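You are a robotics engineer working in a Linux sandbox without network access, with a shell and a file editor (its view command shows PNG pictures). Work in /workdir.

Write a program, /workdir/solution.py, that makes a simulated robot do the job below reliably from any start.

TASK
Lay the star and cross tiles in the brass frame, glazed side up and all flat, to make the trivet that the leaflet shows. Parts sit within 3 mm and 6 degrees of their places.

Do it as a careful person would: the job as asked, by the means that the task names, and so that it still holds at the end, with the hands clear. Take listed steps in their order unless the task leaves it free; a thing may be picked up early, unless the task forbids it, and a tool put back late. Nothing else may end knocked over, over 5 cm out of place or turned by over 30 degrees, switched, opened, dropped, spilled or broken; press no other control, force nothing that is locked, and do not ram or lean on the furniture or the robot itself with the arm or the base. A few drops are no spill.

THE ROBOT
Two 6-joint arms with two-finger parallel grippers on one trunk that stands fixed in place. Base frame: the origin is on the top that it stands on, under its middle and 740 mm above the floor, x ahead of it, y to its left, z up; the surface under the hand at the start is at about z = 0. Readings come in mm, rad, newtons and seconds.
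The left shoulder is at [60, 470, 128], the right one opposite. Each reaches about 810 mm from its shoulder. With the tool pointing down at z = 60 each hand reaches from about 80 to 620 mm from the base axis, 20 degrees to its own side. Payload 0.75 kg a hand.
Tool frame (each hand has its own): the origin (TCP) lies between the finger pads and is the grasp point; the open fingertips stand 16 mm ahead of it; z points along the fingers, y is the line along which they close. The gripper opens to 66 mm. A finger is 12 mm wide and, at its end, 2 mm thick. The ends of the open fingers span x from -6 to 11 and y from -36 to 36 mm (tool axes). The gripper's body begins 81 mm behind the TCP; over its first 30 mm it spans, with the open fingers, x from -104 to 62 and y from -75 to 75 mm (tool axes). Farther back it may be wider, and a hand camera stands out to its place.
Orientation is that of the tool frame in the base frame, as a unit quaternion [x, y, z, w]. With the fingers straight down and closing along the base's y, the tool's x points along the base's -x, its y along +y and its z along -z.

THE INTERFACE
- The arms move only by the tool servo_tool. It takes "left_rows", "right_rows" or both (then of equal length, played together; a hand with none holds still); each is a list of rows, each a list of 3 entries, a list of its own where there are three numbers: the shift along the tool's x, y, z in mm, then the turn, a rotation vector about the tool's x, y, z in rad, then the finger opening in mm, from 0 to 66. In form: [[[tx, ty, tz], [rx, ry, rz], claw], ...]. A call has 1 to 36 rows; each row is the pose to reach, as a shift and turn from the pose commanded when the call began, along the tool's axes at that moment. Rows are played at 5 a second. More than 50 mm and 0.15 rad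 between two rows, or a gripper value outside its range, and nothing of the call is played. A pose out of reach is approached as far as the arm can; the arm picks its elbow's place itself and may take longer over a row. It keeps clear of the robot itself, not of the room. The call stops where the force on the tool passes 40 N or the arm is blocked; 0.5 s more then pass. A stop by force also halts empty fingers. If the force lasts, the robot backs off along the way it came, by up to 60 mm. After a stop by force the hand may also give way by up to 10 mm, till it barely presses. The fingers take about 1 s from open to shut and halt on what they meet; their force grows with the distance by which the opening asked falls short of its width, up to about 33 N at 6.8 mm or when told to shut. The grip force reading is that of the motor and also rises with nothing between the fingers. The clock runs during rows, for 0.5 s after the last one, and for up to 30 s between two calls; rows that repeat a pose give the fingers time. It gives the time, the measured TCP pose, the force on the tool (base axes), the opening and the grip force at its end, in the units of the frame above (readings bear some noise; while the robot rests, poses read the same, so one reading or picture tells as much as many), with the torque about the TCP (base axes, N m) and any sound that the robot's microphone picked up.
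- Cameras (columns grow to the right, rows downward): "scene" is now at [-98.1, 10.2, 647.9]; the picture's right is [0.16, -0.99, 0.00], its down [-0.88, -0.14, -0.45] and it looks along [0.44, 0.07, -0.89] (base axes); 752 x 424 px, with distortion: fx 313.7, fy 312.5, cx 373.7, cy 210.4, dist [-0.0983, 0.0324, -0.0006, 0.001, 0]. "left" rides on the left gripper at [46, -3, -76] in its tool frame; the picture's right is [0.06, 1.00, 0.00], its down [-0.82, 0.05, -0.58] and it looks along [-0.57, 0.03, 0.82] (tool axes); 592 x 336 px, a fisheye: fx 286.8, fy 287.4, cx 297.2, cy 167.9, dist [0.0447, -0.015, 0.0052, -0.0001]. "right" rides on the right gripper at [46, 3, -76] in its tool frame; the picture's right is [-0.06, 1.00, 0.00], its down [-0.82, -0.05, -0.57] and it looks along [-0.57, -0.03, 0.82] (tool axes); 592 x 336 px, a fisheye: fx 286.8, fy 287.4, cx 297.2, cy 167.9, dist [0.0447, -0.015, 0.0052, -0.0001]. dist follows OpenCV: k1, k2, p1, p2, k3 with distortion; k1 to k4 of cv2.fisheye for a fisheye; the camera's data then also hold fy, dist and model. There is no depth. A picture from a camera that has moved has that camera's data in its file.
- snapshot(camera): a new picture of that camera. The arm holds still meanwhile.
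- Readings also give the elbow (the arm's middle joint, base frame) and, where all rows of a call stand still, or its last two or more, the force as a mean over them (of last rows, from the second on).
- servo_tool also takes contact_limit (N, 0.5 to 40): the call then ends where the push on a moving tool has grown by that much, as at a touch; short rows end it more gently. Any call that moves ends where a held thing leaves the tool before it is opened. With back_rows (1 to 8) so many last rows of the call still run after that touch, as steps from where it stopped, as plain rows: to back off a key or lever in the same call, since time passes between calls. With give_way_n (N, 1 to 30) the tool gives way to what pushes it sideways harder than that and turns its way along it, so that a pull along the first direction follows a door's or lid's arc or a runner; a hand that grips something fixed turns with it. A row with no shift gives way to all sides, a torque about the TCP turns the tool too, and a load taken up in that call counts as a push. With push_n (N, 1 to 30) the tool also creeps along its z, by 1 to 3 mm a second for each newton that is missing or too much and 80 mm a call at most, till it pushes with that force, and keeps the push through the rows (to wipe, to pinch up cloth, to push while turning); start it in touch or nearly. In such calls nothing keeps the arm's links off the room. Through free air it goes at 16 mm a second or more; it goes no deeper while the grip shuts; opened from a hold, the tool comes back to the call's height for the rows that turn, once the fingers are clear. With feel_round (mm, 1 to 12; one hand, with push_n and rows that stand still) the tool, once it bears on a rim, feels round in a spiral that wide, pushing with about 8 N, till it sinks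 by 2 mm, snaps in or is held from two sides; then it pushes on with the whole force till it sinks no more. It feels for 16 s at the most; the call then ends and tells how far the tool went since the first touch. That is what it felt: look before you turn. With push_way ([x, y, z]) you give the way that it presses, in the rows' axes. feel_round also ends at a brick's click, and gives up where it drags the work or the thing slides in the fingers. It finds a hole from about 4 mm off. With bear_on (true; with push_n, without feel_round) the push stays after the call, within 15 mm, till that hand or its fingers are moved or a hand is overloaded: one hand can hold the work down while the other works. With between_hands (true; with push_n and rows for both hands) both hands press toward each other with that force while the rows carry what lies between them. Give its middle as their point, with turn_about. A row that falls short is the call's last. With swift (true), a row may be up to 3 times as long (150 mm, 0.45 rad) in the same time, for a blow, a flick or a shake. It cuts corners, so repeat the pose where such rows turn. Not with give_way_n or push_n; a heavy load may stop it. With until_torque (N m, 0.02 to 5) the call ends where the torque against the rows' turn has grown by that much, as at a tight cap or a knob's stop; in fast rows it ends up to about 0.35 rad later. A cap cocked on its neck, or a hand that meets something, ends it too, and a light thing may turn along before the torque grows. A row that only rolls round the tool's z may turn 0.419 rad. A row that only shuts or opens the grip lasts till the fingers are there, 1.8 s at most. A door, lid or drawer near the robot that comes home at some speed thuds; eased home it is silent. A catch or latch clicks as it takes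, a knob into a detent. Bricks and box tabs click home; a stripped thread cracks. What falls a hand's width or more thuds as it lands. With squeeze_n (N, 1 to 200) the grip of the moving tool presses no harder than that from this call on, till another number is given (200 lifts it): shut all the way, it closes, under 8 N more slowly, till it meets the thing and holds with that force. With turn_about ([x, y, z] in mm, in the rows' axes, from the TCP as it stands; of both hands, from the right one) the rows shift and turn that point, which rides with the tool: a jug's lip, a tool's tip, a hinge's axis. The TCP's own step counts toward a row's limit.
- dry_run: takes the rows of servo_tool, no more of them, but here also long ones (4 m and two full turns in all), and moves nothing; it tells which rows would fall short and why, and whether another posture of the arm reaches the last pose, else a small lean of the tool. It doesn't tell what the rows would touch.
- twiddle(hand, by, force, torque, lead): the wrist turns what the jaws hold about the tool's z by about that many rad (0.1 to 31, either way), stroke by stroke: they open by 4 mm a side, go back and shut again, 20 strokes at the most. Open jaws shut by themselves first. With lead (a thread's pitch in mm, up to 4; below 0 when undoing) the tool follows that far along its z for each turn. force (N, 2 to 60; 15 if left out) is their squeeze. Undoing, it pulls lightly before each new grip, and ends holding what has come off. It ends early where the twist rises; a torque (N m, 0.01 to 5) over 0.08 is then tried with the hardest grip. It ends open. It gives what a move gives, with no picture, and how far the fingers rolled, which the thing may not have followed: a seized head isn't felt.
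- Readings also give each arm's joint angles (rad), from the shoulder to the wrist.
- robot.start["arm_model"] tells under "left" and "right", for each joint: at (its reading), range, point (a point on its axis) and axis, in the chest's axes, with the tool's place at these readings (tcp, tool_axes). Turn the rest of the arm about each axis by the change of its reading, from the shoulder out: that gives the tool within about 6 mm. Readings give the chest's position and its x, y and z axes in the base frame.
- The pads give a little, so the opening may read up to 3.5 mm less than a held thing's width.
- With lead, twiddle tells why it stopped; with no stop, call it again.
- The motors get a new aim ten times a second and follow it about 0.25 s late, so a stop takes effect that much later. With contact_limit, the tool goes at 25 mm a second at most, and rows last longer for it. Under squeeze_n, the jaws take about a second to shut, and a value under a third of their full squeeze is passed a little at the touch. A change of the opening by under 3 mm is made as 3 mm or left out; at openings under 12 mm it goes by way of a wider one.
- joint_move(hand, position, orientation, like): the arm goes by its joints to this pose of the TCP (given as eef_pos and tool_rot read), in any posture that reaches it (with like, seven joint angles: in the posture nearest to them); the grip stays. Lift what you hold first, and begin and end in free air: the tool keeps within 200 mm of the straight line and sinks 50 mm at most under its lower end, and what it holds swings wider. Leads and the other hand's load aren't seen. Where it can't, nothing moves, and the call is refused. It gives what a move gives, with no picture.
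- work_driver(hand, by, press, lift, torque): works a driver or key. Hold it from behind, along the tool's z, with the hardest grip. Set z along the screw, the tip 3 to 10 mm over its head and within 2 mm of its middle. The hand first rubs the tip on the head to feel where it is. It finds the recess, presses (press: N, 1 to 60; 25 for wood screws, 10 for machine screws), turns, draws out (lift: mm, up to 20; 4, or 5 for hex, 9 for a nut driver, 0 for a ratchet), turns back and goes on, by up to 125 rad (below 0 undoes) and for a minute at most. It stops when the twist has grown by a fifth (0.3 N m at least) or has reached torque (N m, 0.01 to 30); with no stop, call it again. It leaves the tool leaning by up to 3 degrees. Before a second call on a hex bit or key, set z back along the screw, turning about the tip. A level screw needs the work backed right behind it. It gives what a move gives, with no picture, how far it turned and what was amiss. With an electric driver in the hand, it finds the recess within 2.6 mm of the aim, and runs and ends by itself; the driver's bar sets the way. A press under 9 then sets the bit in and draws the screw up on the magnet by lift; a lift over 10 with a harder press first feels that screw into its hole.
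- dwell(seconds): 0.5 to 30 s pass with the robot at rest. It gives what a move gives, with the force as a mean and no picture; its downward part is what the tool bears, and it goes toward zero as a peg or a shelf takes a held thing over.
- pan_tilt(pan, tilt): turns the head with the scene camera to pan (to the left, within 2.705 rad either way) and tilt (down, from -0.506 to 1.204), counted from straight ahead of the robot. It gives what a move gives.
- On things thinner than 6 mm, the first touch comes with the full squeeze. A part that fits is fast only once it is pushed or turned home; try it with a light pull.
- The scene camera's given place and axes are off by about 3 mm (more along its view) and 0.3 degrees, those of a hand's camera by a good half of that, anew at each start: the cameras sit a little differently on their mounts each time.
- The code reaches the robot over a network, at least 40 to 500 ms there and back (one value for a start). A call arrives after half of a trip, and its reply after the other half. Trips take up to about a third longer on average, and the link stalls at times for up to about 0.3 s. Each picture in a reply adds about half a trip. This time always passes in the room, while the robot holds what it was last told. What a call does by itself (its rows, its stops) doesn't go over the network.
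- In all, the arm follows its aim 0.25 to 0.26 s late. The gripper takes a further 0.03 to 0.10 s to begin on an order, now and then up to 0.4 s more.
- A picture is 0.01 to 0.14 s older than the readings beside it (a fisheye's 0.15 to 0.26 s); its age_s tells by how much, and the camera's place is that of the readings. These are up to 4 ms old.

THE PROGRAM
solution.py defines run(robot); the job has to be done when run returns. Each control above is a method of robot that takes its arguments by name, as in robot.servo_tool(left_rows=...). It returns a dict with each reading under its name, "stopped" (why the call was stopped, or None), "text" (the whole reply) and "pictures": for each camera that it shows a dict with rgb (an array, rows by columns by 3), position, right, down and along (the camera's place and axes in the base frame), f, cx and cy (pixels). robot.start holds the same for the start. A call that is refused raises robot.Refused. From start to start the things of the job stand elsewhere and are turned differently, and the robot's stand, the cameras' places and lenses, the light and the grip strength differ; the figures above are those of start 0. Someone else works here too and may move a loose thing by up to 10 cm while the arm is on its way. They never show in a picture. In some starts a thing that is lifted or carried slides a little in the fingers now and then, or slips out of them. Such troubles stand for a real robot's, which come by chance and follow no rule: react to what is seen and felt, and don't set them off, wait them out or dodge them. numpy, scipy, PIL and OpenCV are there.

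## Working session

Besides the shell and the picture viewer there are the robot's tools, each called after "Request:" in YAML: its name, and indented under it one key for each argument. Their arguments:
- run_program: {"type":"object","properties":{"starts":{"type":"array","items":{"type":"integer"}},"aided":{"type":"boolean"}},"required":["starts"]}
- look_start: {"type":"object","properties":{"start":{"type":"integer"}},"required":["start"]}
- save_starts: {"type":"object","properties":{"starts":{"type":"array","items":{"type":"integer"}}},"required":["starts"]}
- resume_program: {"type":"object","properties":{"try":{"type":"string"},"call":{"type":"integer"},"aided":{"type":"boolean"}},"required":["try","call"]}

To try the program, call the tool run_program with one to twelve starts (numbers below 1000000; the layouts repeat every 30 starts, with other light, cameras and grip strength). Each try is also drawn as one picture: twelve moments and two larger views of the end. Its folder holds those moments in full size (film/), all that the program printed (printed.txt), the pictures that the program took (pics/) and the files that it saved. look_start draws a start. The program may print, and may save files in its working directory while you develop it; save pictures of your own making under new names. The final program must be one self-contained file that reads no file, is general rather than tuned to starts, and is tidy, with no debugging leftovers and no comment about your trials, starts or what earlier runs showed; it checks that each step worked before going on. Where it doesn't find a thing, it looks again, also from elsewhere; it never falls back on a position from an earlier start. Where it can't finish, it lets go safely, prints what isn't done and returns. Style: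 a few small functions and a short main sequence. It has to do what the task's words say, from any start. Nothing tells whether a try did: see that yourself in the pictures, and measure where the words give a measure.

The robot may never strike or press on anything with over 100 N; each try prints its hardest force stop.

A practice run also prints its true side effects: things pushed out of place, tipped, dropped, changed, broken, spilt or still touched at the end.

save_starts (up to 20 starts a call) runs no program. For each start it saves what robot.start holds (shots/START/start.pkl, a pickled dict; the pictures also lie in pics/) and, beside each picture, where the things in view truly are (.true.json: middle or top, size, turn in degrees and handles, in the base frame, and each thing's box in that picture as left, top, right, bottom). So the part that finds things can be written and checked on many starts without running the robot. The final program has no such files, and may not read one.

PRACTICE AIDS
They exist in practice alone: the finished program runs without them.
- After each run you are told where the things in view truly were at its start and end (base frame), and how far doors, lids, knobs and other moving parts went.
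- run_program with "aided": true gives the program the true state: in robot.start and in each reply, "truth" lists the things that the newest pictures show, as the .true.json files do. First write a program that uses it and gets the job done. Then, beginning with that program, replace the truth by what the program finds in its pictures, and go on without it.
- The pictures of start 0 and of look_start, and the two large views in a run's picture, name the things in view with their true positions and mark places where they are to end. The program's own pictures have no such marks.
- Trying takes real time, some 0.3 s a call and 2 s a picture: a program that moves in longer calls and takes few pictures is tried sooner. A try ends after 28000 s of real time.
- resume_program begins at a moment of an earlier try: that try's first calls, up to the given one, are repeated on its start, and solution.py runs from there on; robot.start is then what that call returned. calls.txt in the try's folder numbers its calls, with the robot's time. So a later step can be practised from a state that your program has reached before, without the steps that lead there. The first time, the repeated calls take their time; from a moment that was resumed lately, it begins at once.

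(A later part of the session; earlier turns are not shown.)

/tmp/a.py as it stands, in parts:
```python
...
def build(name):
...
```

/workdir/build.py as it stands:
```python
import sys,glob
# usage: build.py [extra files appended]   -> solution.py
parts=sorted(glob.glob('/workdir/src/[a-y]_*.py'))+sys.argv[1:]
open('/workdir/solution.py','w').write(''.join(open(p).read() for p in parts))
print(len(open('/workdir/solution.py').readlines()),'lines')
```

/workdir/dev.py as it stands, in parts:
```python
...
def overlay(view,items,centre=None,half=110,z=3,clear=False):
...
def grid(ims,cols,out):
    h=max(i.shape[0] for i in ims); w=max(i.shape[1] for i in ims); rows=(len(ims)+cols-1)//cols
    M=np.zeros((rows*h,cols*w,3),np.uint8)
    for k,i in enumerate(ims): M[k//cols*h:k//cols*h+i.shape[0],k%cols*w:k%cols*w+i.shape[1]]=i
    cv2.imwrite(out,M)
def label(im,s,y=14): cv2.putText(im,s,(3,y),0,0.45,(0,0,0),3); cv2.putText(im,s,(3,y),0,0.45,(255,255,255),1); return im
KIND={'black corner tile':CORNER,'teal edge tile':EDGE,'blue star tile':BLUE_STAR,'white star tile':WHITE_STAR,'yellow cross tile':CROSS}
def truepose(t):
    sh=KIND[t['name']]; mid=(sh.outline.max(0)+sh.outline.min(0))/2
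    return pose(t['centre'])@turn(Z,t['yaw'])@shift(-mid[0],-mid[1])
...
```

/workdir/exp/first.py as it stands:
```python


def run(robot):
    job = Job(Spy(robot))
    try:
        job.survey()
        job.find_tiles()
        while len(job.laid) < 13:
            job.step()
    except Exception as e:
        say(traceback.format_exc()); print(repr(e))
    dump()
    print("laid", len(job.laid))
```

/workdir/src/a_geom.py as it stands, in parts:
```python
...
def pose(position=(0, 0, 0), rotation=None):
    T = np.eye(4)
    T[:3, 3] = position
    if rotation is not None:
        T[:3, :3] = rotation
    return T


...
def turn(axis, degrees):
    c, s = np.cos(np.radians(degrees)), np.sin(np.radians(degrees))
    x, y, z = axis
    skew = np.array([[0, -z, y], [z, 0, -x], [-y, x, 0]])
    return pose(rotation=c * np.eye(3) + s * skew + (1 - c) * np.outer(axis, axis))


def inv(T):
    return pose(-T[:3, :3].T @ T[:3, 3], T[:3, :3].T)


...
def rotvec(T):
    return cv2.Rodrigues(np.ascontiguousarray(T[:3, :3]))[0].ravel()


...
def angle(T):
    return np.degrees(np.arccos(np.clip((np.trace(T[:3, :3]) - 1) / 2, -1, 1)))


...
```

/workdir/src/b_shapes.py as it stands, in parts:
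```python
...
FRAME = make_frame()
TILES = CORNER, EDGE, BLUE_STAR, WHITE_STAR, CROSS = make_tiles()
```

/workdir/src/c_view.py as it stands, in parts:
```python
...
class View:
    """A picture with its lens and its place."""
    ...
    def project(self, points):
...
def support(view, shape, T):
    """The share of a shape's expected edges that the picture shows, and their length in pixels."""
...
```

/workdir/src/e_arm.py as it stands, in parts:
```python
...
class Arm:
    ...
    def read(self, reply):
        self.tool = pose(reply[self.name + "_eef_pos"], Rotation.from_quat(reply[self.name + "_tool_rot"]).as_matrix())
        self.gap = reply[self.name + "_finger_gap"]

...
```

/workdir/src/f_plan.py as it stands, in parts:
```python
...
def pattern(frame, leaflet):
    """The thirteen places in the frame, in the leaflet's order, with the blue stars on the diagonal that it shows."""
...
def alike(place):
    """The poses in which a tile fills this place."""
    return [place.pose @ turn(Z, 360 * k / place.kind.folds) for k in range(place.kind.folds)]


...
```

Request:
run_program:
  starts: [0,4,23]
  aided: true

```text
start 0: the program ran to its end; ended at 899 s after 379 calls; force stops 0; side effects: none; picture: runs/011_start0/film.png
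truly, at the start (base frame, mm): brass trivet frame middle [215.0, -23.0, 10.0], turned -96.0 degrees; black corner tile middle [284.0, 281.0, 16.0], turned 90.0 degrees; teal edge tile middle [348.0, 289.0, 16.0], turned 10.0 degrees; blue star tile middle [190.0, 324.0, 16.0], turned -118.0 degrees; black corner tile middle [357.0, -213.0, 16.0], turned -78.0 degrees; teal edge tile middle [339.0, -307.0, 16.0], turned -147.0 degrees; white star tile middle [313.0, 192.0, 16.0], turned -173.0 degrees; black corner tile middle [391.0, 235.0, 16.0], turned -60.0 degrees; teal edge tile middle [412.0, 152.0, 16.0], turned 154.0 degrees; blue star tile middle [403.0, -438.0, 16.0], turned -39.0 degrees; black corner tile middle [257.0, -185.0, 16.0], turned -153.0 degrees; teal edge tile middle [422.0, -301.0, 16.0], turned -72.0 degrees; white star tile middle [251.0, -323.0, 16.0], turned 73.0 degrees; yellow cross tile middle [233.0, 120.0, 16.0], turned -74.0 degrees; red felt board middle [326.0, -311.0, 5.0], turned -93.0 degrees; trivet leaflet middle [571.0, 0.0, 133.0], turned -89.0 degrees
truly, at the end (base frame, mm): brass trivet frame middle [215.0, -23.0, 10.0], turned -96.0 degrees; black corner tile middle [268.0, 21.0, 16.0], turned 174.0 degrees; teal edge tile middle [220.0, 27.0, 16.0], turned 174.0 degrees; blue star tile middle [185.0, 14.0, 16.0], turned -140.0 degrees; black corner tile middle [160.0, -67.0, 16.0], turned -5.0 degrees; teal edge tile middle [264.0, -29.0, 16.0], turned 84.0 degrees; white star tile middle [250.0, 6.0, 16.0], turned 174.0 degrees; black corner tile middle [170.0, 32.0, 16.0], turned -96.0 degrees; teal edge tile middle [166.0, -17.0, 16.0], turned -95.0 degrees; blue star tile middle [244.0, -59.0, 16.0],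 turned 39.0 degrees; black corner tile middle [261.0, -78.0, 16.0], turned 84.0 degrees; teal edge tile middle [209.0, -73.0, 16.0], turned -7.0 degrees; white star tile middle [178.0, -52.0, 16.0], turned 84.0 degrees; yellow cross tile middle [213.0, -22.0, 16.0], turned -96.0 degrees; brown felt board middle [302.0, 239.0, 5.0], turned -80.0 degrees; red felt board middle [326.0, -311.0, 5.0], turned -93.0 degrees
laid 13

start 4: the program ran to its end; ended at 270 s after 108 calls; force stops 0; side effects: tv corner1 is still touched; picture: runs/011_start4/film.png
truly, at the start (base frame, mm): brass trivet frame middle [261.0, -25.0, 10.0], turned -83.0 degrees; black corner tile middle [362.0, 392.0, 16.0], turned 79.0 degrees; teal edge tile middle [385.0, 244.0, 16.0], turned -105.0 degrees; blue star tile middle [243.0, 342.0, 16.0], turned -90.0 degrees; black corner tile middle [428.0, -322.0, 7.0], turned -31.0 degrees; teal edge tile middle [426.0, -231.0, 7.0], turned -92.0 degrees; white star tile middle [243.0, 245.0, 16.0], turned -83.0 degrees; black corner tile middle [236.0, 410.0, 7.0], turned 62.0 degrees; teal edge tile middle [406.0, 149.0, 16.0], turned -10.0 degrees; blue star tile middle [406.0, -434.0, 13.0], turned 11.0 degrees; black corner tile middle [383.0, -155.0, 16.0], turned -155.0 degrees; teal edge tile middle [276.0, -429.0, 14.0], turned -54.0 degrees; white star tile middle [258.0, -182.0, 16.0], turned 175.0 degrees; yellow cross tile middle [214.0, 154.0, 16.0], turned -19.0 degrees; brown felt board middle [295.0, 245.0, 5.0], turned -90.0 degrees; red felt board middle [290.0, -280.0, 5.0], turned -91.0 degrees
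truly, at the end (base frame, mm): brass trivet frame middle [261.0, -25.0, 10.0], turned -83.0 degrees; black corner tile middle [362.0, 392.0, 16.0], turned 79.0 degrees; teal edge tile middle [385.0, 244.0, 16.0], turned -105.0 degrees; blue star tile middle [243.0, 342.0, 16.0], turned -90.0 degrees; black corner tile middle [215.0, -81.0, 28.0], turned 7.0 degrees; white star tile middle [243.0, 245.0, 16.0], turned -83.0 degrees; black corner tile middle [206.0, 18.0, 16.0], turned -82.0 degrees; teal edge tile middle [406.0, 149.0, 16.0], turned -10.0 degrees; blue star tile middle [406.0, -434.0, 13.0], turned 11.0 degrees; black corner tile middle [383.0, -155.0, 16.0], turned -155.0 degrees; teal edge tile middle [276.0, -429.0, 14.0], turned -54.0 degrees; white star tile middle [258.0, -182.0, 16.0], turned 175.0 degrees; yellow cross tile middle [214.0, 154.0, 16.0], turned -19.0 degrees; red felt board middle [290.0, -280.0, 5.0], turned -91.0 degrees; brown felt board middle [295.0, 245.0, 5.0], turned -90.0 degrees; trivet leaflet middle [575.0, -40.0, 133.0], turned -93.0 degrees
Setback("the hand doesn't come to rest where it should")
laid 1

start 23: the program ran to its end; ended at 844 s after 188 calls; force stops 0; side effects: none; picture: runs/011_start23/film.png
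truly, at the start (base frame, mm): brass trivet frame middle [230.0, -22.0, 10.0], turned -78.0 degrees; black corner tile middle [307.0, 201.0, 16.0], turned -41.0 degrees; teal edge tile middle [322.0, 306.0, 16.0], turned 165.0 degrees; blue star tile middle [202.0, 374.0, 16.0], turned -2.0 degrees; black corner tile middle [390.0, -417.0, 16.0], turned -167.0 degrees; teal edge tile middle [341.0, -329.0, 16.0], turned -94.0 degrees; white star tile middle [171.0, 241.0, 13.0], turned -118.0 degrees; black corner tile middle [380.0, 214.0, 16.0], turned -156.0 degrees; teal edge tile middle [400.0, 143.0, 16.0], turned 6.0 degrees; blue star tile middle [351.0, -180.0, 16.0], turned -113.0 degrees; black corner tile middle [235.0, -184.0, 16.0], turned -4.0 degrees; teal edge tile middle [421.0, -322.0, 16.0], turned -78.0 degrees; white star tile middle [269.0, -434.0, 13.0], turned -59.0 degrees; yellow cross tile middle [210.0, 132.0, 16.0], turned -110.0 degrees; brown felt board middle [295.0, 245.0, 5.0], turned -90.0 degrees; red felt board middle [315.0, -285.0, 5.0], turned -97.0 degrees
truly, at the end (base frame, mm): brass trivet frame middle [230.0, -22.0, 10.0], turned -78.0 degrees; black corner tile middle [307.0, 201.0, 16.0], turned -41.0 degrees; teal edge tile middle [322.0, 306.0, 16.0], turned 165.0 degrees; blue star tile middle [202.0, 374.0, 16.0], turned -2.0 degrees; black corner tile middle [390.0, -417.0, 16.0], turned -167.0 degrees; teal edge tile middle [341.0, -329.0, 16.0], turned -94.0 degrees; white star tile middle [171.0, 241.0, 13.0], turned -118.0 degrees; black corner tile middle [380.0, 214.0, 16.0], turned -156.0 degrees; teal edge tile middle [400.0, 143.0, 16.0], turned 6.0 degrees; blue star tile middle [285.0, -240.0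, 16.0], turned -116.0 degrees; black corner tile middle [235.0, -184.0, 16.0], turned -4.0 degrees; teal edge tile middle [421.0, -322.0, 16.0], turned -78.0 degrees; white star tile middle [269.0, -434.0, 13.0], turned -59.0 degrees; yellow cross tile middle [210.0, 132.0, 16.0], turned -110.0 degrees; brown felt board middle [295.0, 245.0, 5.0], turned -90.0 degrees; trivet leaflet middle [566.0, -2.0, 133.0], turned -87.0 degrees
Setback('not found: blue star')
laid 0
```

```bash
cd /workdir && ls runs/011_start0 && grep -E "SEAT|TAKE|survey|recog|STOP" runs/011_start0/trace.txt | cut -c1-170; echo; tail -48 runs/011_start4/trace.txt | cut -c1-170
```

```text
calls.txt
events.pkl
film
film.png
pics
printed.txt
solution.py
trace.txt
  15 c6 p1 survey frame [216.  -20.    7.8] h-7.0 t0.0 leaflet [482.    1.7   0. ] h1.1 t0.0 loose 0 2.6s
  23 c8 p2   recog 1 [ 260. -322.   13.] ('white star', array([ 249.5, -325.4,   17. ]), 1) share 0.94 0.7s
  36 c11 p3   recog 1 [322. 194.  13.] ('white star', array([310. , 196.9,  18. ]), 3) share 0.89 0.7s
  42 c13 p4   recog 1 [196. 324.  13.] ('blue star', array([186.1, 328.7,  17.5]), 2) share 0.82 0.8s
  54 c16 p5   recog 1 [ 410. -436.   13.] ('blue star', array([ 401.5, -437.5,   16.2]), 1) share 0.87 0.7s
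  60 c18 p6   recog 1 [ 346. -302.   13.] ('edge', array([ 338.3, -308.7,   15.4]), 1) share 0.90 0.5s
  72 c21 p7   recog 1 [240. 124.  13.] ('cross', array([231.4, 127.1,  18.3]), 3) share 0.71 0.6s
  78 c23 p8   recog 1 [418. 160.  13.] ('edge', array([408.9, 156.4,  16.5]), 2) share 0.88 0.6s
  91 c26 p9   recog 1 [ 424. -302.   13.] ('edge', array([ 421., -302.,   15.]), 1) share 0.94 0.6s
 103 c29 p10   recog 1 [354. 290.  13.] ('edge', array([344.4, 290.7,  15.2]), 2) share 0.91 0.6s
 116 c32 p11   recog 1 [ 354. -202.   13.] ('corner', array([ 357.1, -215.1,   15. ]), 0) share 0.82 0.5s
 121 c34 p12   recog 1 [ 260. -170.   13.] ('corner', array([ 257.9, -187. ,   13.3]), 3) share 0.76 0.5s
 134 c37 p13   recog 1 [386. 238.  13.] ('corner', array([388.5, 237. ,  13.3]), 1) share 0.84 0.5s
 139 c39 p14   recog 1 [296. 280.  13.] ('corner', array([281.2, 284.2,  15. ]), 3) share 0.74 0.5s
 153 c42 p15 TAKE right corner [ 357.1 -215.1   15. ] tilt 0 lean 0 w 8.7 open 22.7 cost 0.1
 200 c65 p25 SEAT 0 [ 1.5  1.  -0.2] [-0.   0.8  0.1]
 200 c65 p25 TAKE right corner [ 257.9 -187.    13.3] tilt 3 lean 0 w 8.7 open 22.7 cost 0.4
 250 c88 p35 SEAT 1 [ 1.8  1.  -0.4] [-0.5  0.4 -0.3]
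 264 c91 p36 TAKE left corner [281.2 284.2  15. ] tilt 3 lean 0 w 8.7 open 22.7 cost 0.3
 324 c116 p46 SEAT 2 [ 3.9  1.4 -1.2] [-0.3  0.2  0.2]
 324 c116 p46 TAKE left corner [388.5 237.   13.3] tilt 1 lean 8 w 8.7 open 22.7 cost 0.7
 378 c143 p58 SEAT 3 [ 1.2 -0.2 -0.8] [-0.1  1.1  0.2]
 378 c143 p58 TAKE left edge [344.4 290.7  15.2] tilt 2 lean 0 w 18.3 open 32.3 cost 0.3
 436 c168 p68 SEAT 6 [-0.4 -0.6  0.1] [-0.3 -0.6 -0.1]
 436 c168 p68 TAKE right edge [ 338.3 -308.7   15.4] tilt 1 lean 0 w 18.3 open 32.3 cost 0.2
 500 c194 p78 SEAT 5 [-0.5  0.4 -0.2] [-0.1 -0.7 -0.1]
 500 c194 p78 TAKE right edge [ 421. -302.   15.] tilt 1 lean 8 w 18.3 open 32.3 cost 0.6
 549 c217 p88 SEAT 4 [-2.5 -0.5  0.4] [-0.6  0.1 -0.2]
 549 c217 p88 TAKE left edge [408.9 156.4  16.5] tilt 2 lean 8 w 18.3 open 32.3 cost 1.3
 621 c250 p102 SEAT 7 [-1.1 -0.2  0.1] [-0.7 -0.6 -0.4]
 621 c250 p102 TAKE left blue star [186.1 328.7  17.5] tilt 2 lean 0 w 54 open 66.0 cost 0.0
 685 c281 p116 SEAT 9 [-1.3  1.2  0.9] [-0.   0.4  0.8]
 685 c281 p116 TAKE right blue star [ 401.5 -437.5   16.2] tilt 1 lean 0 w 54 open 66.0 cost 0.1
 742 c305 p126 SEAT 8 [0.1 0.2 0.8] [ 0.1  0.1 -0.7]
 742 c305 p126 TAKE right white star [ 249.5 -325.4   17. ] tilt 1 lean 0 w 54 open 66.0 cost 0.0
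 792 c328 p136 SEAT 11 [0.6 0.3 7.7] [-14.9  -6.1   0.4]
 792 c328 p136 TAKE left white star [310.  196.9  18. ] tilt 3 lean 0 w 54 open 66.0 cost 0.1
 854 c356 p148 SEAT 10 [-1.2 -0.2  0.6] [ 0.3  0.2 -0.6]
 854 c356 p148 TAKE left cross [231.4 127.1  18.3] tilt 3 lean 0 w 39 open 53 cost 0.1
 898 c379 p158 SEAT 12 [-2.   0.6  0. ] [ 0.2  0.2 -0.3]

 248 c91 p35   glide r 14 to [ 226.8 -101.5   30.5] err [-1.  -1.2 -0.4] [-0.7  0.4 -0.2] F [0.2 1.9 1.6]
 248 c92 p36   reloc corner share 0.76 len 753 moved [-0.3  0.1  1.6] [ 0.8 -0.7  0.3] 0.0s
 248 c92 p36   reloc frame share 0.73 len 1389 moved [0.6 0.5 0.3] [-0.  0. -0.] 0.1s
 248 c92 p36   miss [2.4 0.9 0.4]
 251 c93 p36   glide r 14 to [ 228.6 -100.    43.6] err [-0.3  0.4  0.3] [ 0.1 -0.1 -0. ] F [ 0.8 -0.3 -2.3]
 251 c94 p37   reloc corner share 0.77 len 752 moved [ 0.1  0.  -0.2] [0.3 0.1 0.1] 0.0s
 251 c94 p37   reloc frame share 0.81 len 1488 moved [-0.4 -0.3 -0.2] [ 0.1 -0.   0. ] 0.1s
 254 c95 p37   glide r 14 to [ 228.2 -100.3   29.5] err [ 1.1 -0.3 -0.1] [ 0.   0.  -0.2] F [0.2 0.5 1. ]
 254 c96 p38   reloc corner share 0.76 len 753 moved [-0.  -0.   0.1] [-0.1 -0.2 -0. ] 0.0s
 254 c96 p38   reloc frame share 0.73 len 1572 moved [0.3 0.6 0.3] [-0.1 -0.  -0. ] 0.1s
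 254 c96 p38   miss [1.8 0.1 0.8]
 256 c97 p38   glide r 14 to [ 226.4 -100.6   43.5] err [0.1 1.1 2.8] [ 0.2  0.1 -0.3] F [-0.1  1.3 -1.7]
 256 c98 p39   reloc corner share 0.79 len 744 moved [ 0.1 -0.1 -0.5] [-0.6 -0.1 -0.1] 0.0s
 256 c98 p39   reloc frame share 0.83 len 1468 moved [-0.8 -0.8 -0.2] [0.1 0.  0. ] 0.1s
 259 c99 p39   glide r 17 to [ 225.6 -101.3   29.7] err [-0.4 -0.1  0.1] [-0.3  0.1 -0.1] F [0.8 1.  1.2]
 259 c100 p40   reloc corner share 0.75 len 754 moved [-0.2  0.1  0.7] [0.4 0.  0.1] 0.0s
 259 c100 p40   reloc frame share 0.73 len 1363 moved [ 0.7  0.4 -0.1] [-0.1  0.   0. ] 0.1s
 259 c100 p40   miss [2.4 0.9 0.2]
 262 c101 p40   glide r 13 to [ 228.  -101.2   42.8] err [ 0.3 -0.8  1. ] [0.2 0.  0.4] F [-0.1 -0.6 -3.1]
 262 c102 p41   reloc corner share 0.76 len 742 moved [ 0.2  0.  -1. ] [0.3 0.3 0. ] 0.0s
 262 c102 p41   reloc frame share 0.79 len 1483 moved [-0.6 -0.2  0.2] [0. 0. 0.] 0.1s
 265 c103 p41   glide r 14 to [ 227.2 -101.4   30.1] err [ 1.2 -1.1  0.3] [ 0.4 -0.2  0.3] F [0.9 1.2 1.5]
 265 c104 p42   reloc corner share 0.75 len 753 moved [-0.2 -0.   0.9] [-0.3 -0.3  0.1] 0.0s
 265 c104 p42   reloc frame share 0.76 len 1498 moved [ 0.7  0.1 -0.1] [ 0.1 -0.1 -0.1] 0.1s
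 265 c104 p42   miss [1.4 1.4 0.8]
 267 c105 p42   glide r 13 to [ 226.4 -100.2   42.7] err [-0.7  1.   1.5] [ 0.5 -0.1 -0.2] F [ 1.1 -1.  -2.2]
 267 c106 p43   reloc corner share 0.77 len 753 moved [ 0.   0.  -0.1] [0.5 0.  0. ] 0.0s
 267 c106 p43   reloc frame share 0.82 len 1472 moved [-0.5 -0.4  0. ] [-0.1 -0.   0. ] 0.1s
 270 c107 p43   glide r 15 to [ 225.9 -100.6   28.9] err [-0.2 -0.2 -0.2] [ 0.3 -0.1 -0.2] F [-0.3 -0.6  1.4]
 270 c108 p44   reloc corner share 0.77 len 752 moved [-0. -0. -0.] [-0.3  0.1 -0. ] 0.0s
 270 c108 p44   reloc frame share 0.74 len 1470 moved [0.7 0.4 0.4] [ 0. -0. -0.] 0.1s
 270 c108 p44   miss [ 2.1 -0.9  0.7]
 270 c108 p44 Traceback (most recent call last):
  File "solution.py", line 1148, in run
    job.step()
    ~~~~~~~~^^
  File "solution.py", line 1088, in step
    self.lay(grip, place)
    ~~~~~~~~^^^^^^^^^^^^^
  File "solution.py", line 1112, in new
    t = time.process_time(); r = old(*a, **k)
                                 ~~~^^^^^^^^^
  File "solution.py", line 1062, in lay
    goal = self.home_in(arm, sight(12), sight, (RIM if place.kind.folds == 1 else THICK) + 3, 1.2)
  File "solution.py", line 935, in home_in
    raise Setback("the hand doesn't come to rest where it should")
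<run_path>.Setback: the hand doesn't come to rest where it should
```

View /workdir/runs/011_start0/film.png

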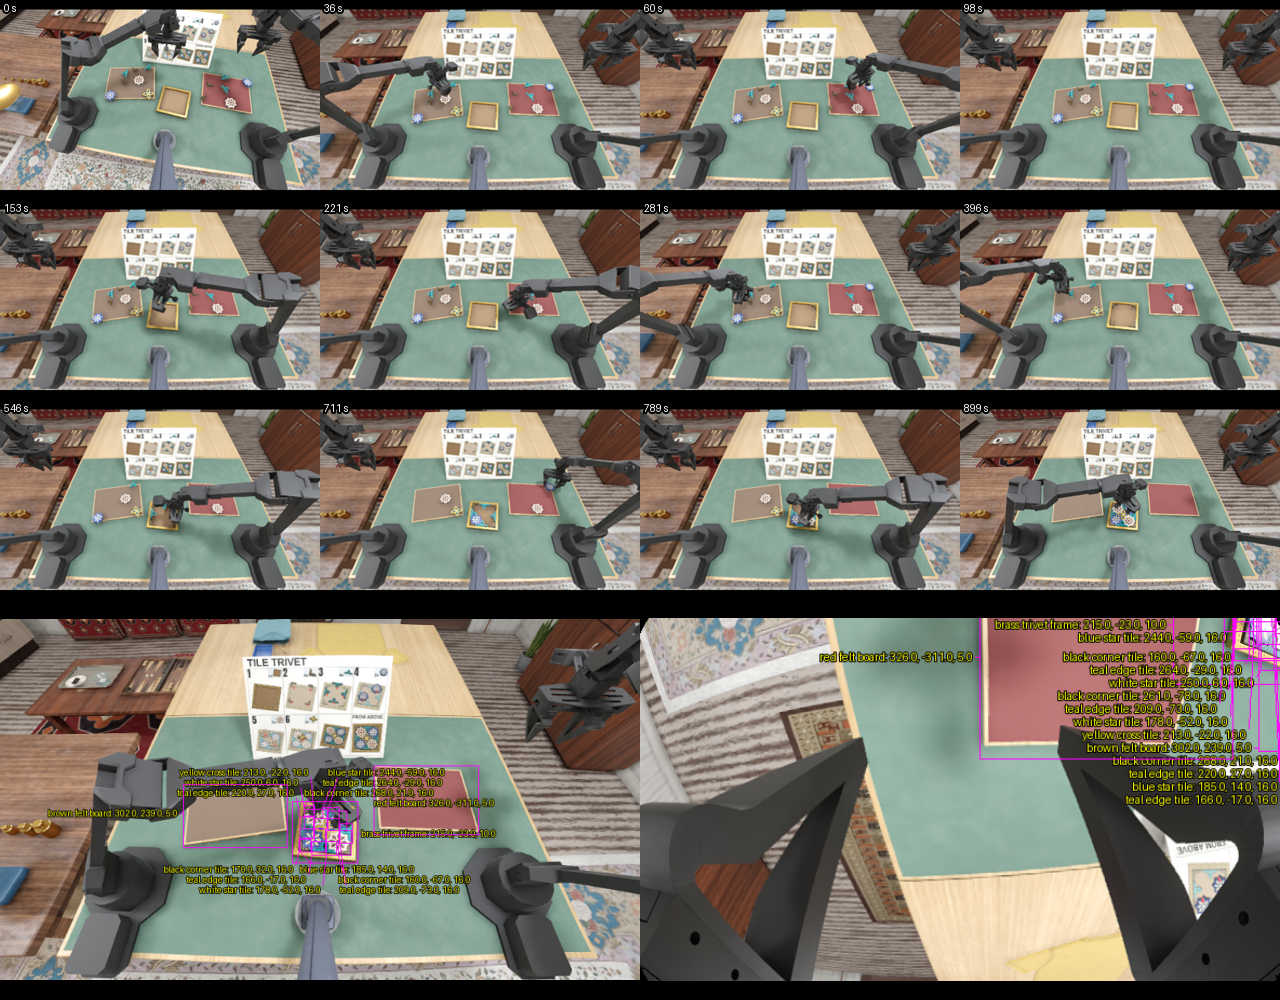

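```bash
cd /workdir
grep -E -B9 "SEAT (0|2|4|11|12) " runs/011_start0/trace.txt | cut -c9-150; grep -E "recog" runs/011_start23/trace.txt | tail -n +12 | cut -c1-130 | awk 'NR<12 || NR%4==0'
```

```text
 p23   miss [0.7 0.5 0.4]
 p23   release height 5.0
 p23   glide r 9 to [150.7 -65.6  22.9] err [ 0.7 -0.4 -0.5] [ 0.2 -0.2  0.2] F [0.1 0.2 1.4]
 p24   reloc corner share 0.77 len 726 moved [-0.1 -0.   0.1] [0.1 0.5 0. ] 0.0s
 p24   reloc frame share 0.79 len 1624 moved [ 0.2  0.  -0.1] [ 0.2 -0.1 -0.1] 0.1s
 p24   grip 22.7 gap 22.0 force 0.0
 p24   glide r 40 to [158.4 -67.9  62.1] err [1.4 0.4 2.1] [ 0.   0.  -0.2] F [ 0.7  2.4 -1.8]
 p25   reloc frame share 0.87 len 1783 moved [-0.6 -1.2 -0.2] [-0.3  0.5  0.1] 0.1s
 p25   reloc corner face share 0.97 len 273 moved [ 1.6  0.9 -0.2] [0.  0.8 0.1] 0.0s
 p25 SEAT 0 [ 1.5  1.  -0.2] [-0.   0.8  0.1]

1 p44   miss [0.5 0.6 0.6]
1 p44   release height 10.0
2 p44   glide l 4 to [265.4  39.3  24.3] err [-0.3  0.6 -1.2] [ 0.1  0.2 -0.1] F [ 0.1 -0.6  8.3]
3 p45   reloc corner share 0.73 len 715 moved [-0.1  0.1 -0.2] [0.4 0.1 0. ] 0.0s
3 p45   reloc frame share 0.71 len 2100 moved [ 0.1  0.  -0.4] [0.  0.1 0. ] 0.1s
4 p45   grip 22.7 gap 22.6 force 0.0
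5 p45   glide l 40 to [265.   39.9  63.2] err [0.8 0.1 0.4] [-0.1 -0.2 -0.1] F [ 0.4 -0.4 -2.8]
6 p46   reloc frame share 0.86 len 1494 moved [-1.9  0.8 -0.1] [ 0.2 -0.1 -0.2] 0.1s
6 p46   reloc corner face share 0.96 len 263 moved [-4.1 -0.9 -1. ] [ 0.2 -0.2  0.2] 0.0s
6 p46 SEAT 2 [ 3.9  1.4 -1.2] [-0.3  0.2  0.2]

2 p86   miss [ 0.7 -0.8  0.7]
2 p86   release height 0.5
3 p86   glide r 12 to [211.  -73.8  18.6] err [-2.5 -0.4  0.3] [-0.1 -0.  -0.2] F [-0.3 -2.   5.5]
4 p87   reloc edge share 0.63 len 1333 moved [ 0.   0.1 -0.1] [ 0.1 -0.4 -0.1] 0.0s
4 p87   reloc frame share 0.65 len 1783 moved [-0.2  0.2  0.1] [ 0.1 -0.4 -0.1] 0.0s
5 p87   grip 32.3 gap 32.2 force 0.0
6 p87   glide r 40 to [208.7 -74.1  58.9] err [-0.2  0.6  0.5] [-0.3  0.   0. ] F [-0.9  0.5 -1.4]
7 p88   reloc frame share 0.76 len 1587 moved [-0.2 -0.4 -0.1] [0.3 0.4 0.1] 0.1s
7 p88   reloc edge face share 0.99 len 484 moved [-2.6 -0.3  0.4] [-0.6  0.1 -0.2] 0.0s
7 p88 SEAT 4 [-2.5 -0.5  0.4] [-0.6  0.1 -0.2]

3 p134   miss [ 0.6 -0.2  0.2]
3 p134   release height 8.0
4 p134   glide r 9 to [179.9 -55.5  28. ] err [1.  2.2 5.6] [ 0.6 -0.2 -0.4] F [ 0.1  0.4 14.5]
5 p135   reloc white star share 0.90 len 2869 moved [-0.1 -0.2  0.3] [-3.   0.9  0. ] 0.1s
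5 p135   reloc frame share 0.78 len 1218 moved [0.2 0.1 0. ] [-0.  -0.2  0. ] 0.1s
6 p135   grip 66.0 gap 66.0 force 0.0
7 p135   glide r 40 to [181.4 -52.9  73.8] err [0.4 0.2 1. ] [ 0.1  0.1 -0.4] F [-0.2  0.8 -3.4]
8 p136   reloc frame share 0.86 len 1094 moved [-0.1 -0.8 -0.1] [-0.1  0.2  0. ] 0.1s
8 p136   reloc white star face share 0.97 len 1611 moved [0.5 0.7 7.7] [ -7.3 -14.3   0.6] 0.1s
8 p136 SEAT 11 [0.6 0.3 7.7] [-14.9  -6.1   0.4]

4 p156   miss [1.1 0.8 0.2]
4 p156   release height 20.0
5 p156   glide l 2 to [216.4 -16.1  39.8] err [-0.7  0.5 -4.4] [0.3 0.2 0.1] F [-1.1  2.2 -0.8]
6 p157   reloc cross share 0.80 len 1638 moved [-0.  0. -0.] [ 0.1  0.1 -0. ] 0.1s
6 p157   reloc frame share 0.86 len 1094 moved [ 0.  -0.  -0.3] [-0.   0.1 -0. ] 0.1s
7 p157   grip 53 gap 53.3 force 0.2
8 p157   glide l 40 to [216.3 -16.2  78.5] err [ 0.6  1.  -0.8] [ 0.2  0.1 -0.2] F [ 0.2  0.6 -3.4]
9 p158   reloc frame share 0.80 len 1132 moved [-1.9  1.4  0. ] [-0.   0.2 -0.2] 0.1s
9 p158   reloc cross face share 0.97 len 729 moved [-1.9  0.9  0.1] [ 0.2  0.1 -0.3] 0.0s
9 p158 SEAT 12 [-2.   0.6  0. ] [ 0.2  0.2 -0.3]
 131 c35 p13   recog 1 [ 332. -176.   13.] None share 0.00 0.6s
 139 c37 p14   recog 2 [ 332. -176.   13.] None share 0.00 1.4s
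 155 c40 p15   recog 3 [ 332. -176.   13.] None share 0.00 2.7s
 165 c42 p16   recog 1 [ 378. -176.   13.] ('edge', array([ 382.7, -144.1,   23.7]), 174) share 0.42 0.6s
 173 c44 p17   recog 2 [ 378. -176.   13.] None share 0.00 1.5s
 188 c47 p18   recog 3 [ 378. -176.   13.] None share 0.00 2.7s
 204 c50 p19   recog 1 [386. 220.  13.] ('corner', array([380.2, 214.4,  11.8]), 4) share 0.86 0.6s
 210 c52 p20   recog 1 [300. 196.  13.] ('corner', array([306.3, 202.9,  13.7]), 1) share 0.76 0.5s
 223 c55 p21   recog 1 [ 366. -202.   13.] None share 0.00 0.5s
 231 c57 p22   recog 2 [ 366. -202.   13.] None share 0.00 1.3s
 246 c60 p23   recog 3 [ 366. -202.   13.] None share 0.00 2.3s
 256 c62 p24   recog 1 [ 404. -412.   13.] ('corner', array([ 390.5, -413. ,   11.8]), 4) share 0.86 0.5s
 295 c71 p28   recog 1 [ 338. -200.   13.] None share 0.00 0.5s
 335 c80 p32   recog 1 [ 408. -158.   13.] None share 0.00 0.6s
 376 c89 p36   recog 2 [ 282. -142.   13.] None share 0.00 1.4s
 431 c100 p40   recog 3 [188. 308.  13.] None share 0.00 2.7s
 484 c111 p44   recog 1 [ 214. -408.   13.] ('corner', array([ 200.8, -393.9,   15.1]), 176) share 0.69 0.6s
 528 c120 p48   recog 2 [ 386. -194.   13.] None share 0.00 1.3s
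 576 c130 p52   recog 3 [ 228. -146.   13.] None share 0.00 2.2s
 618 c139 p56   recog 1 [ 380. -156.   13.] None share 0.00 0.5s
 658 c148 p60   recog 2 [ 414. -374.   13.] None share 0.00 1.2s
 706 c158 p64   recog 3 [ 344. -358.   13.] ('corner', array([ 337.9, -341.5,   16.1]), 175) share 0.49 2.0s
 747 c168 p68   recog 1 [ 360. -426.   13.] ('white star', array([ 365.7, -429.9,   12.4]), 85) share 0.46 0.5s
 795 c178 p72   recog 2 [182. 330.  13.] ('white star', array([182.3, 324.6,   7.1]), 74) share 0.48 1.6s
 844 c188 p76   recog 3 [404. 182.  13.] None share 0.00 3.0s
```

```bash
cd /workdir && cat > /tmp/seat.py <<'E'
import sys
exec(open('/workdir/dev.py').read())
def load(run): return pickle.load(open(f'/workdir/runs/{run}/events.pkl','rb'))
NAME={k.name:k for k in TILES}
def slot(T,kind):
    P=[p for p in pattern(np.eye(4),np.eye(4)) if p.kind is kind]
    return min((inv(A)@T for p in P for A in alike(p)),key=lambda D:np.linalg.norm(D[:3,3])+angle(D)*.3)
def six(T): return "%s %s"%(T[:3,3].round(1),np.degrees(rotvec(T)).round(1))
if __name__=='__main__':
  E=[e for e in load(sys.argv[1]) if e['kind']=='reloc']
  for i,e in enumerate(E):
    if e['shape'].endswith('face'):
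        k=NAME[e['shape'][:-5]]
        print(k.name,e['n'])
        print('   hover ',six(slot(inv(E[i-4]['T'])@E[i-5]['T'],k)))
        print('   before',six(slot(inv(E[i-2]['T'])@E[i-3]['T'],k)))
        print('   after ',six(slot(inv(E[i-1]['T'])@e['T'],k)))
        tr=e['truth']; F=[t for t in tr if 'frame' in t['name']][0]
        Ft=pose([*F['centre'][:2],9])@turn(Z,F['yaw'])
        t=min((t for t in tr if KIND.get(t['name']) is k),key=lambda t:np.linalg.norm(truepose(t)[:2,3]-e['T'][:2,3]))
        D=min((slot(inv(Ft)@truepose(t),k),),key=angle)
        print('   truth ',six(D),t.get('tilt'))
E
python3 /tmp/seat.py 011_start0; grep -A22 "TAKE left corner .281" runs/011_start0/trace.txt | cut -c9-150
```

```text
corner 25
   hover  [-0.5 -0.6 13.7] [ 0.1  0.1 -0.3]
   before [ 0.5 -0.4  4.9] [0.1 0.4 0.3]
   after  [ 1.5  1.  -0.2] [-0.   0.8  0.1]
   truth  [ 2.1 -0.1  0. ] [0. 0. 0.] 0
corner 35
   hover  [-0.1  1.2 13.5] [0.2 0.6 0.3]
   before [0.1 0.2 4.8] [-0.2 -0.2  0.1]
   after  [ 1.8  1.  -0.4] [-0.5  0.4 -0.3]
   truth  [2.  0.9 0. ] [0. 0. 0.] 0
corner 46
   hover  [ 0.9 -0.2 13.7] [-0.5 -0.2 -0.2]
   before [ 1.  -0.5  8.9] [-0.4 -0.3 -0.1]
   after  [ 3.9  1.4 -1.2] [-0.3  0.2  0.2]
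   truth  [4.1 1.  0. ] [0. 0. 1.] 0
corner 58
   hover  [-0.9 -1.1 13.8] [-0.5  0.1  0. ]
   before [ 0.3 -0.7  2.8] [-0.7 -0.4 -0. ]
   after  [ 1.2 -0.2 -0.8] [-0.1  1.1  0.2]
   truth  [ 1.2 -0.2  0. ] [0. 0. 0.] 0
edge 68
   hover  [ 1.4 -0.7 12.9] [ 0.1 -0.2 -0. ]
   before [-0.6 -0.5  1.2] [ 0.5 -0.2 -0.1]
   after  [-0.4 -0.6  0.1] [-0.3 -0.6 -0.1]
   truth  [ 0.3 -0.3  0. ] [0. 0. 0.] 0
edge 78
   hover  [ 0.5  0.5 14.2] [0.4 0.2 0. ]
   before [-0.5  0.2  0.4] [ 0.7 -0.2  0. ]
   after  [-0.5  0.4 -0.2] [-0.1 -0.7 -0.1]
   truth  [-0.8  0.5  0. ] [0. 0. 0.] 0
edge 88
   hover  [-0.5 -0.7 12.3] [ 0.6 -0.3  0.2]
   before [-2.2 -0.7  0.6] [-0.1  0.  -0.3]
   after  [-2.5 -0.5  0.4] [-0.6  0.1 -0.2]
   truth  [-2.7 -0.7  0. ] [0. 0. 0.] 0
edge 102
   hover  [-0.2 -0.1 13.4] [ 0.  -0.7  0.1]
   before [-1.3 -0.2  0.3] [-0.4  0.3 -0.1]
   after  [-1.1 -0.2  0.1] [-0.7 -0.6 -0.4]
   truth  [-0.8  0.5  0. ] [0. 0. 0.] 0
blue star 116
   hover  [-0.7 -0.2 18.4] [ 0.2  0.2 -0.1]
   before [-1.2  1.   8.4] [-0.  -0.2 -0.3]
   after  [-1.3  1.2  0.9] [-0.   0.4  0.8]
   truth  [-46.6 -47.6   0. ] [0. 0. 1.] 0
blue star 126
   hover  [-0.4  0.6 17.4] [-0.2  0.4  0.1]
   before [0.1 0.4 6.9] [-0.4 -0.1 -0.1]
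   after  [0.1 0.2 0.8] [ 0.1  0.1 -0.7]
   truth  [ 46.6 -46.2   0. ] [0. 0. 0.] 0
white star 136
   hover  [-0.1 -0.3 16.8] [-0.1  0.1  0.2]
   before [ 1.6  1.  14. ] [-1.3  2.2 -0.4]
   after  [0.6 0.3 7.7] [-14.9  -6.1   0.4]
   truth  [ 0.5 64.8  7. ] [0. 0. 0.] 16
white star 148
   hover  [-1.   0.9 17. ] [0.3 0.  0.1]
   before [-0.8 -0.8  7.5] [-0.1  0.3  0. ]
   after  [-1.2 -0.2  0.6] [ 0.3  0.2 -0.6]
   truth  [-64.8   0.5   0. ] [0. 0. 0.] 0
cross 158
   hover  [-1.8 -0.1 17.7] [-0.1  0.  -0.2]
   before [-1.6  0.7 15.8] [0.4 0.3 0.1]
   after  [-2.   0.6  0. ] [ 0.2  0.2 -0.3]
   truth  [-0.8 -2.1  0. ] [0. 0. 0.] 0
 p36 TAKE left corner [281.2 284.2  15. ] tilt 3 lean 0 w 8.7 open 22.7 cost 0.3
 p36   glide l 322 to [292.6 287.2  75. ] err [-0.4 -0.9  0.8] [-0.4 -0.4  0. ] F [ 2.5 -2.1 -0.2]
 p36   grip 22.7 gap 22.6 force 0.1
 p37   reloc corner share 0.93 len 448 moved [-0.1  0.8 -0.5] [ 4.4 -1.  -0.5] 0.2s
 p37   glide l 34 to [292.5 286.6  41.6] err [ 0.7 -0.9  1. ] [-0.1 -0.4  0.1] F [ 0.5 -0.5  1.9]
 p38   reloc corner share 0.62 len 605 moved [ 2.   5.2 -7.4] [-1.2 -1.4 -0.2] 0.0s
 p38   glide l 23 to [294.5 291.8  20.1] err [-0.5 -0.3  0.2] [0.1 0.2 0.2] F [ 0.2 -1.3  1.7]
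 p39   reloc corner share 0.58 len 737 moved [ 1.4 -0.2  1.4] [ 1.3 -0.8 -0.2] 0.0s
 p39   miss [ 1.9 -1.5  1.6]
0 p39   glide l 10 to [295.9 291.6  10.9] err [-0.2  0.2 -0. ] [-0.  -0.3  0.1] F [-1.1 -0.3  4.5]
1 p40   reloc corner share 0.76 len 867 moved [-0.1 -4.   7.5] [-2.6  2.9  1. ] 0.0s
2 p40   grip 0 gap 7.8 force 32.8
3 p40   glide l 65 to [294.5 291.2  75. ] err [ 0.1 -0.1  1.3] [ 0.1 -0.2  0.3] F [ 0.7  0.5 -2.4]
4 p41   reloc corner share 0.78 len 706 moved [-2.  -0.2 -1.3] [-0.7 -1.3 -1.2] 0.0s
4 p41 LAY 2 held off [-3.6  0.1  7. ] [1.6 3.4 0.5]
6 p41   glide l 254 to [264.8  42.5  75. ] err [-0.6 -0.3  0.1] [-0.1 -0.   0.4] F [-2.3  3.7  0. ]
7 p42   reloc corner share 0.76 len 713 moved [0.4 0.1 0.4] [ 1.1 -1.4 -0.2] 0.0s
7 p42   reloc frame share 0.88 len 1238 moved [-0.8 -2.2  2.1] [-0.4 -0.1  0.3] 0.3s
8 p42   glide l 33 to [263.2  40.4  41.8] err [ 0.5 -0.1 -0. ] [-0.  -0.   0.3] F [ 0.3 -1.1  1.3]
9 p43   reloc corner share 0.78 len 714 moved [-0.2  0.  -0.3] [0.1 0.7 0.2] 0.0s
9 p43   reloc frame share 0.83 len 1588 moved [ 1.7 -0.7  0.6] [-0.3  0.2  0.1] 0.1s
0 p43   glide l 14 to [265.   39.8  28.2] err [ 0.  -0.1 -0. ] [ 0.3  0.  -0.2] F [ 0.3 -0.6  0.4]
1 p44   reloc corner share 0.73 len 721 moved [ 0.1 -0.   0.4] [ 0.1  0.  -0.1] 0.0s
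```

```bash
cd /workdir && ls runs/011_start0/pics | head -8; cat runs/011_start0/pics/$(ls runs/011_start0/pics | grep json | sed -n 5p); echo; grep -E "recog 3" runs/011_start23/trace.txt | grep -v None | cut -c1-130
cat >> dev.py <<'E'
def events(run): return pickle.load(open(f'/workdir/runs/{run}/events.pkl','rb'))
SHAPES={**{k.name:k for k in TILES},**{k.name+' face':k.face for k in TILES},'frame':FRAME}
def picture(run,n):
    f=sorted(glob.glob(f'/workdir/runs/{run}/pics/*.png'),key=lambda p:int(os.path.basename(p).split('_')[0]))
    f=[p for p in f if not os.path.basename(p).startswith('000')][n-1]
    d=json.load(open(f[:-4]+'.json')); d['rgb']=cv2.imread(f)[:,:,::-1]; return d
def eview(run,e):
    v=View(picture(run,e['n']),e['place']); v.clear=np.unpackbits(e['clear']).reshape(v.clear.shape); return v
def show(run,e,T=None,half=70,z=3):
    v=eview(run,e); T=e['T'] if T is None else T; sh=SHAPES[e['shape']]
    im=overlay(v,[(sh,T)],None if sh is FRAME else v.project(T[:3,3]),half,1 if sh is FRAME else z,True)
    return label(im,'p%d %s %.2f'%(e['n'],e['shape'],support(v,sh,T)[0]))
E
```

```text
000_left.json
000_left.png
000_right.json
000_right.png
000_scene.json
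000_scene.png
008_scene.json
008_scene.png
{"position": [218.1, -348.8, 175.7], "right": [-0.5439, 0.8392, -0.0001], "down": [0.6871, 0.4453, 0.5742], "along": [0.4819, 0.3121, -0.8188], "f": 286.8, "cx": 297.2, "cy": 167.9, "fy": 287.4, "dist": [0.0447, -0.015, 0.0052, -0.0001], "model": "fisheye", "age_s": 0.166}
 706 c158 p64   recog 3 [ 344. -358.   13.] ('corner', array([ 337.9, -341.5,   16.1]), 175) share 0.49 2.0s
```

```bash
cd /workdir && export OMP_NUM_THREADS=1; cat > /tmp/a.py <<'E'
exec(open('/workdir/dev.py').read())
run='011_start0'; E=[e for e in events(run) if e['kind']=='reloc']
ims=[]
for e in E:
    if e['n'] in (37,38,39,40):
        ims.append(show(run,e))
for e in E:
    if e['n'] in (37,38,39,40):
        ims.append(show(run,e,E[[x['n'] for x in E].index(37)]['T']))
grid(ims,4,'/workdir/v/a.png')
for e in E:
    if e['shape'] in ('corner','edge','cross','blue star','white star') and np.linalg.norm(e['T'][:3,3]-e['T0'][:3,3])>2.5: print(e['n'],e['shape'],round(e['share'],2),e['T'][:3,3]-e['T0'][:3,3])
E
python3 /tmp/a.py
```

```text
38 corner 0.62 [ 2.01  5.2  -7.38]
40 corner 0.76 [-0.08 -4.03  7.52]
47 corner 0.77 [ 0.74 -0.26  2.71]
```

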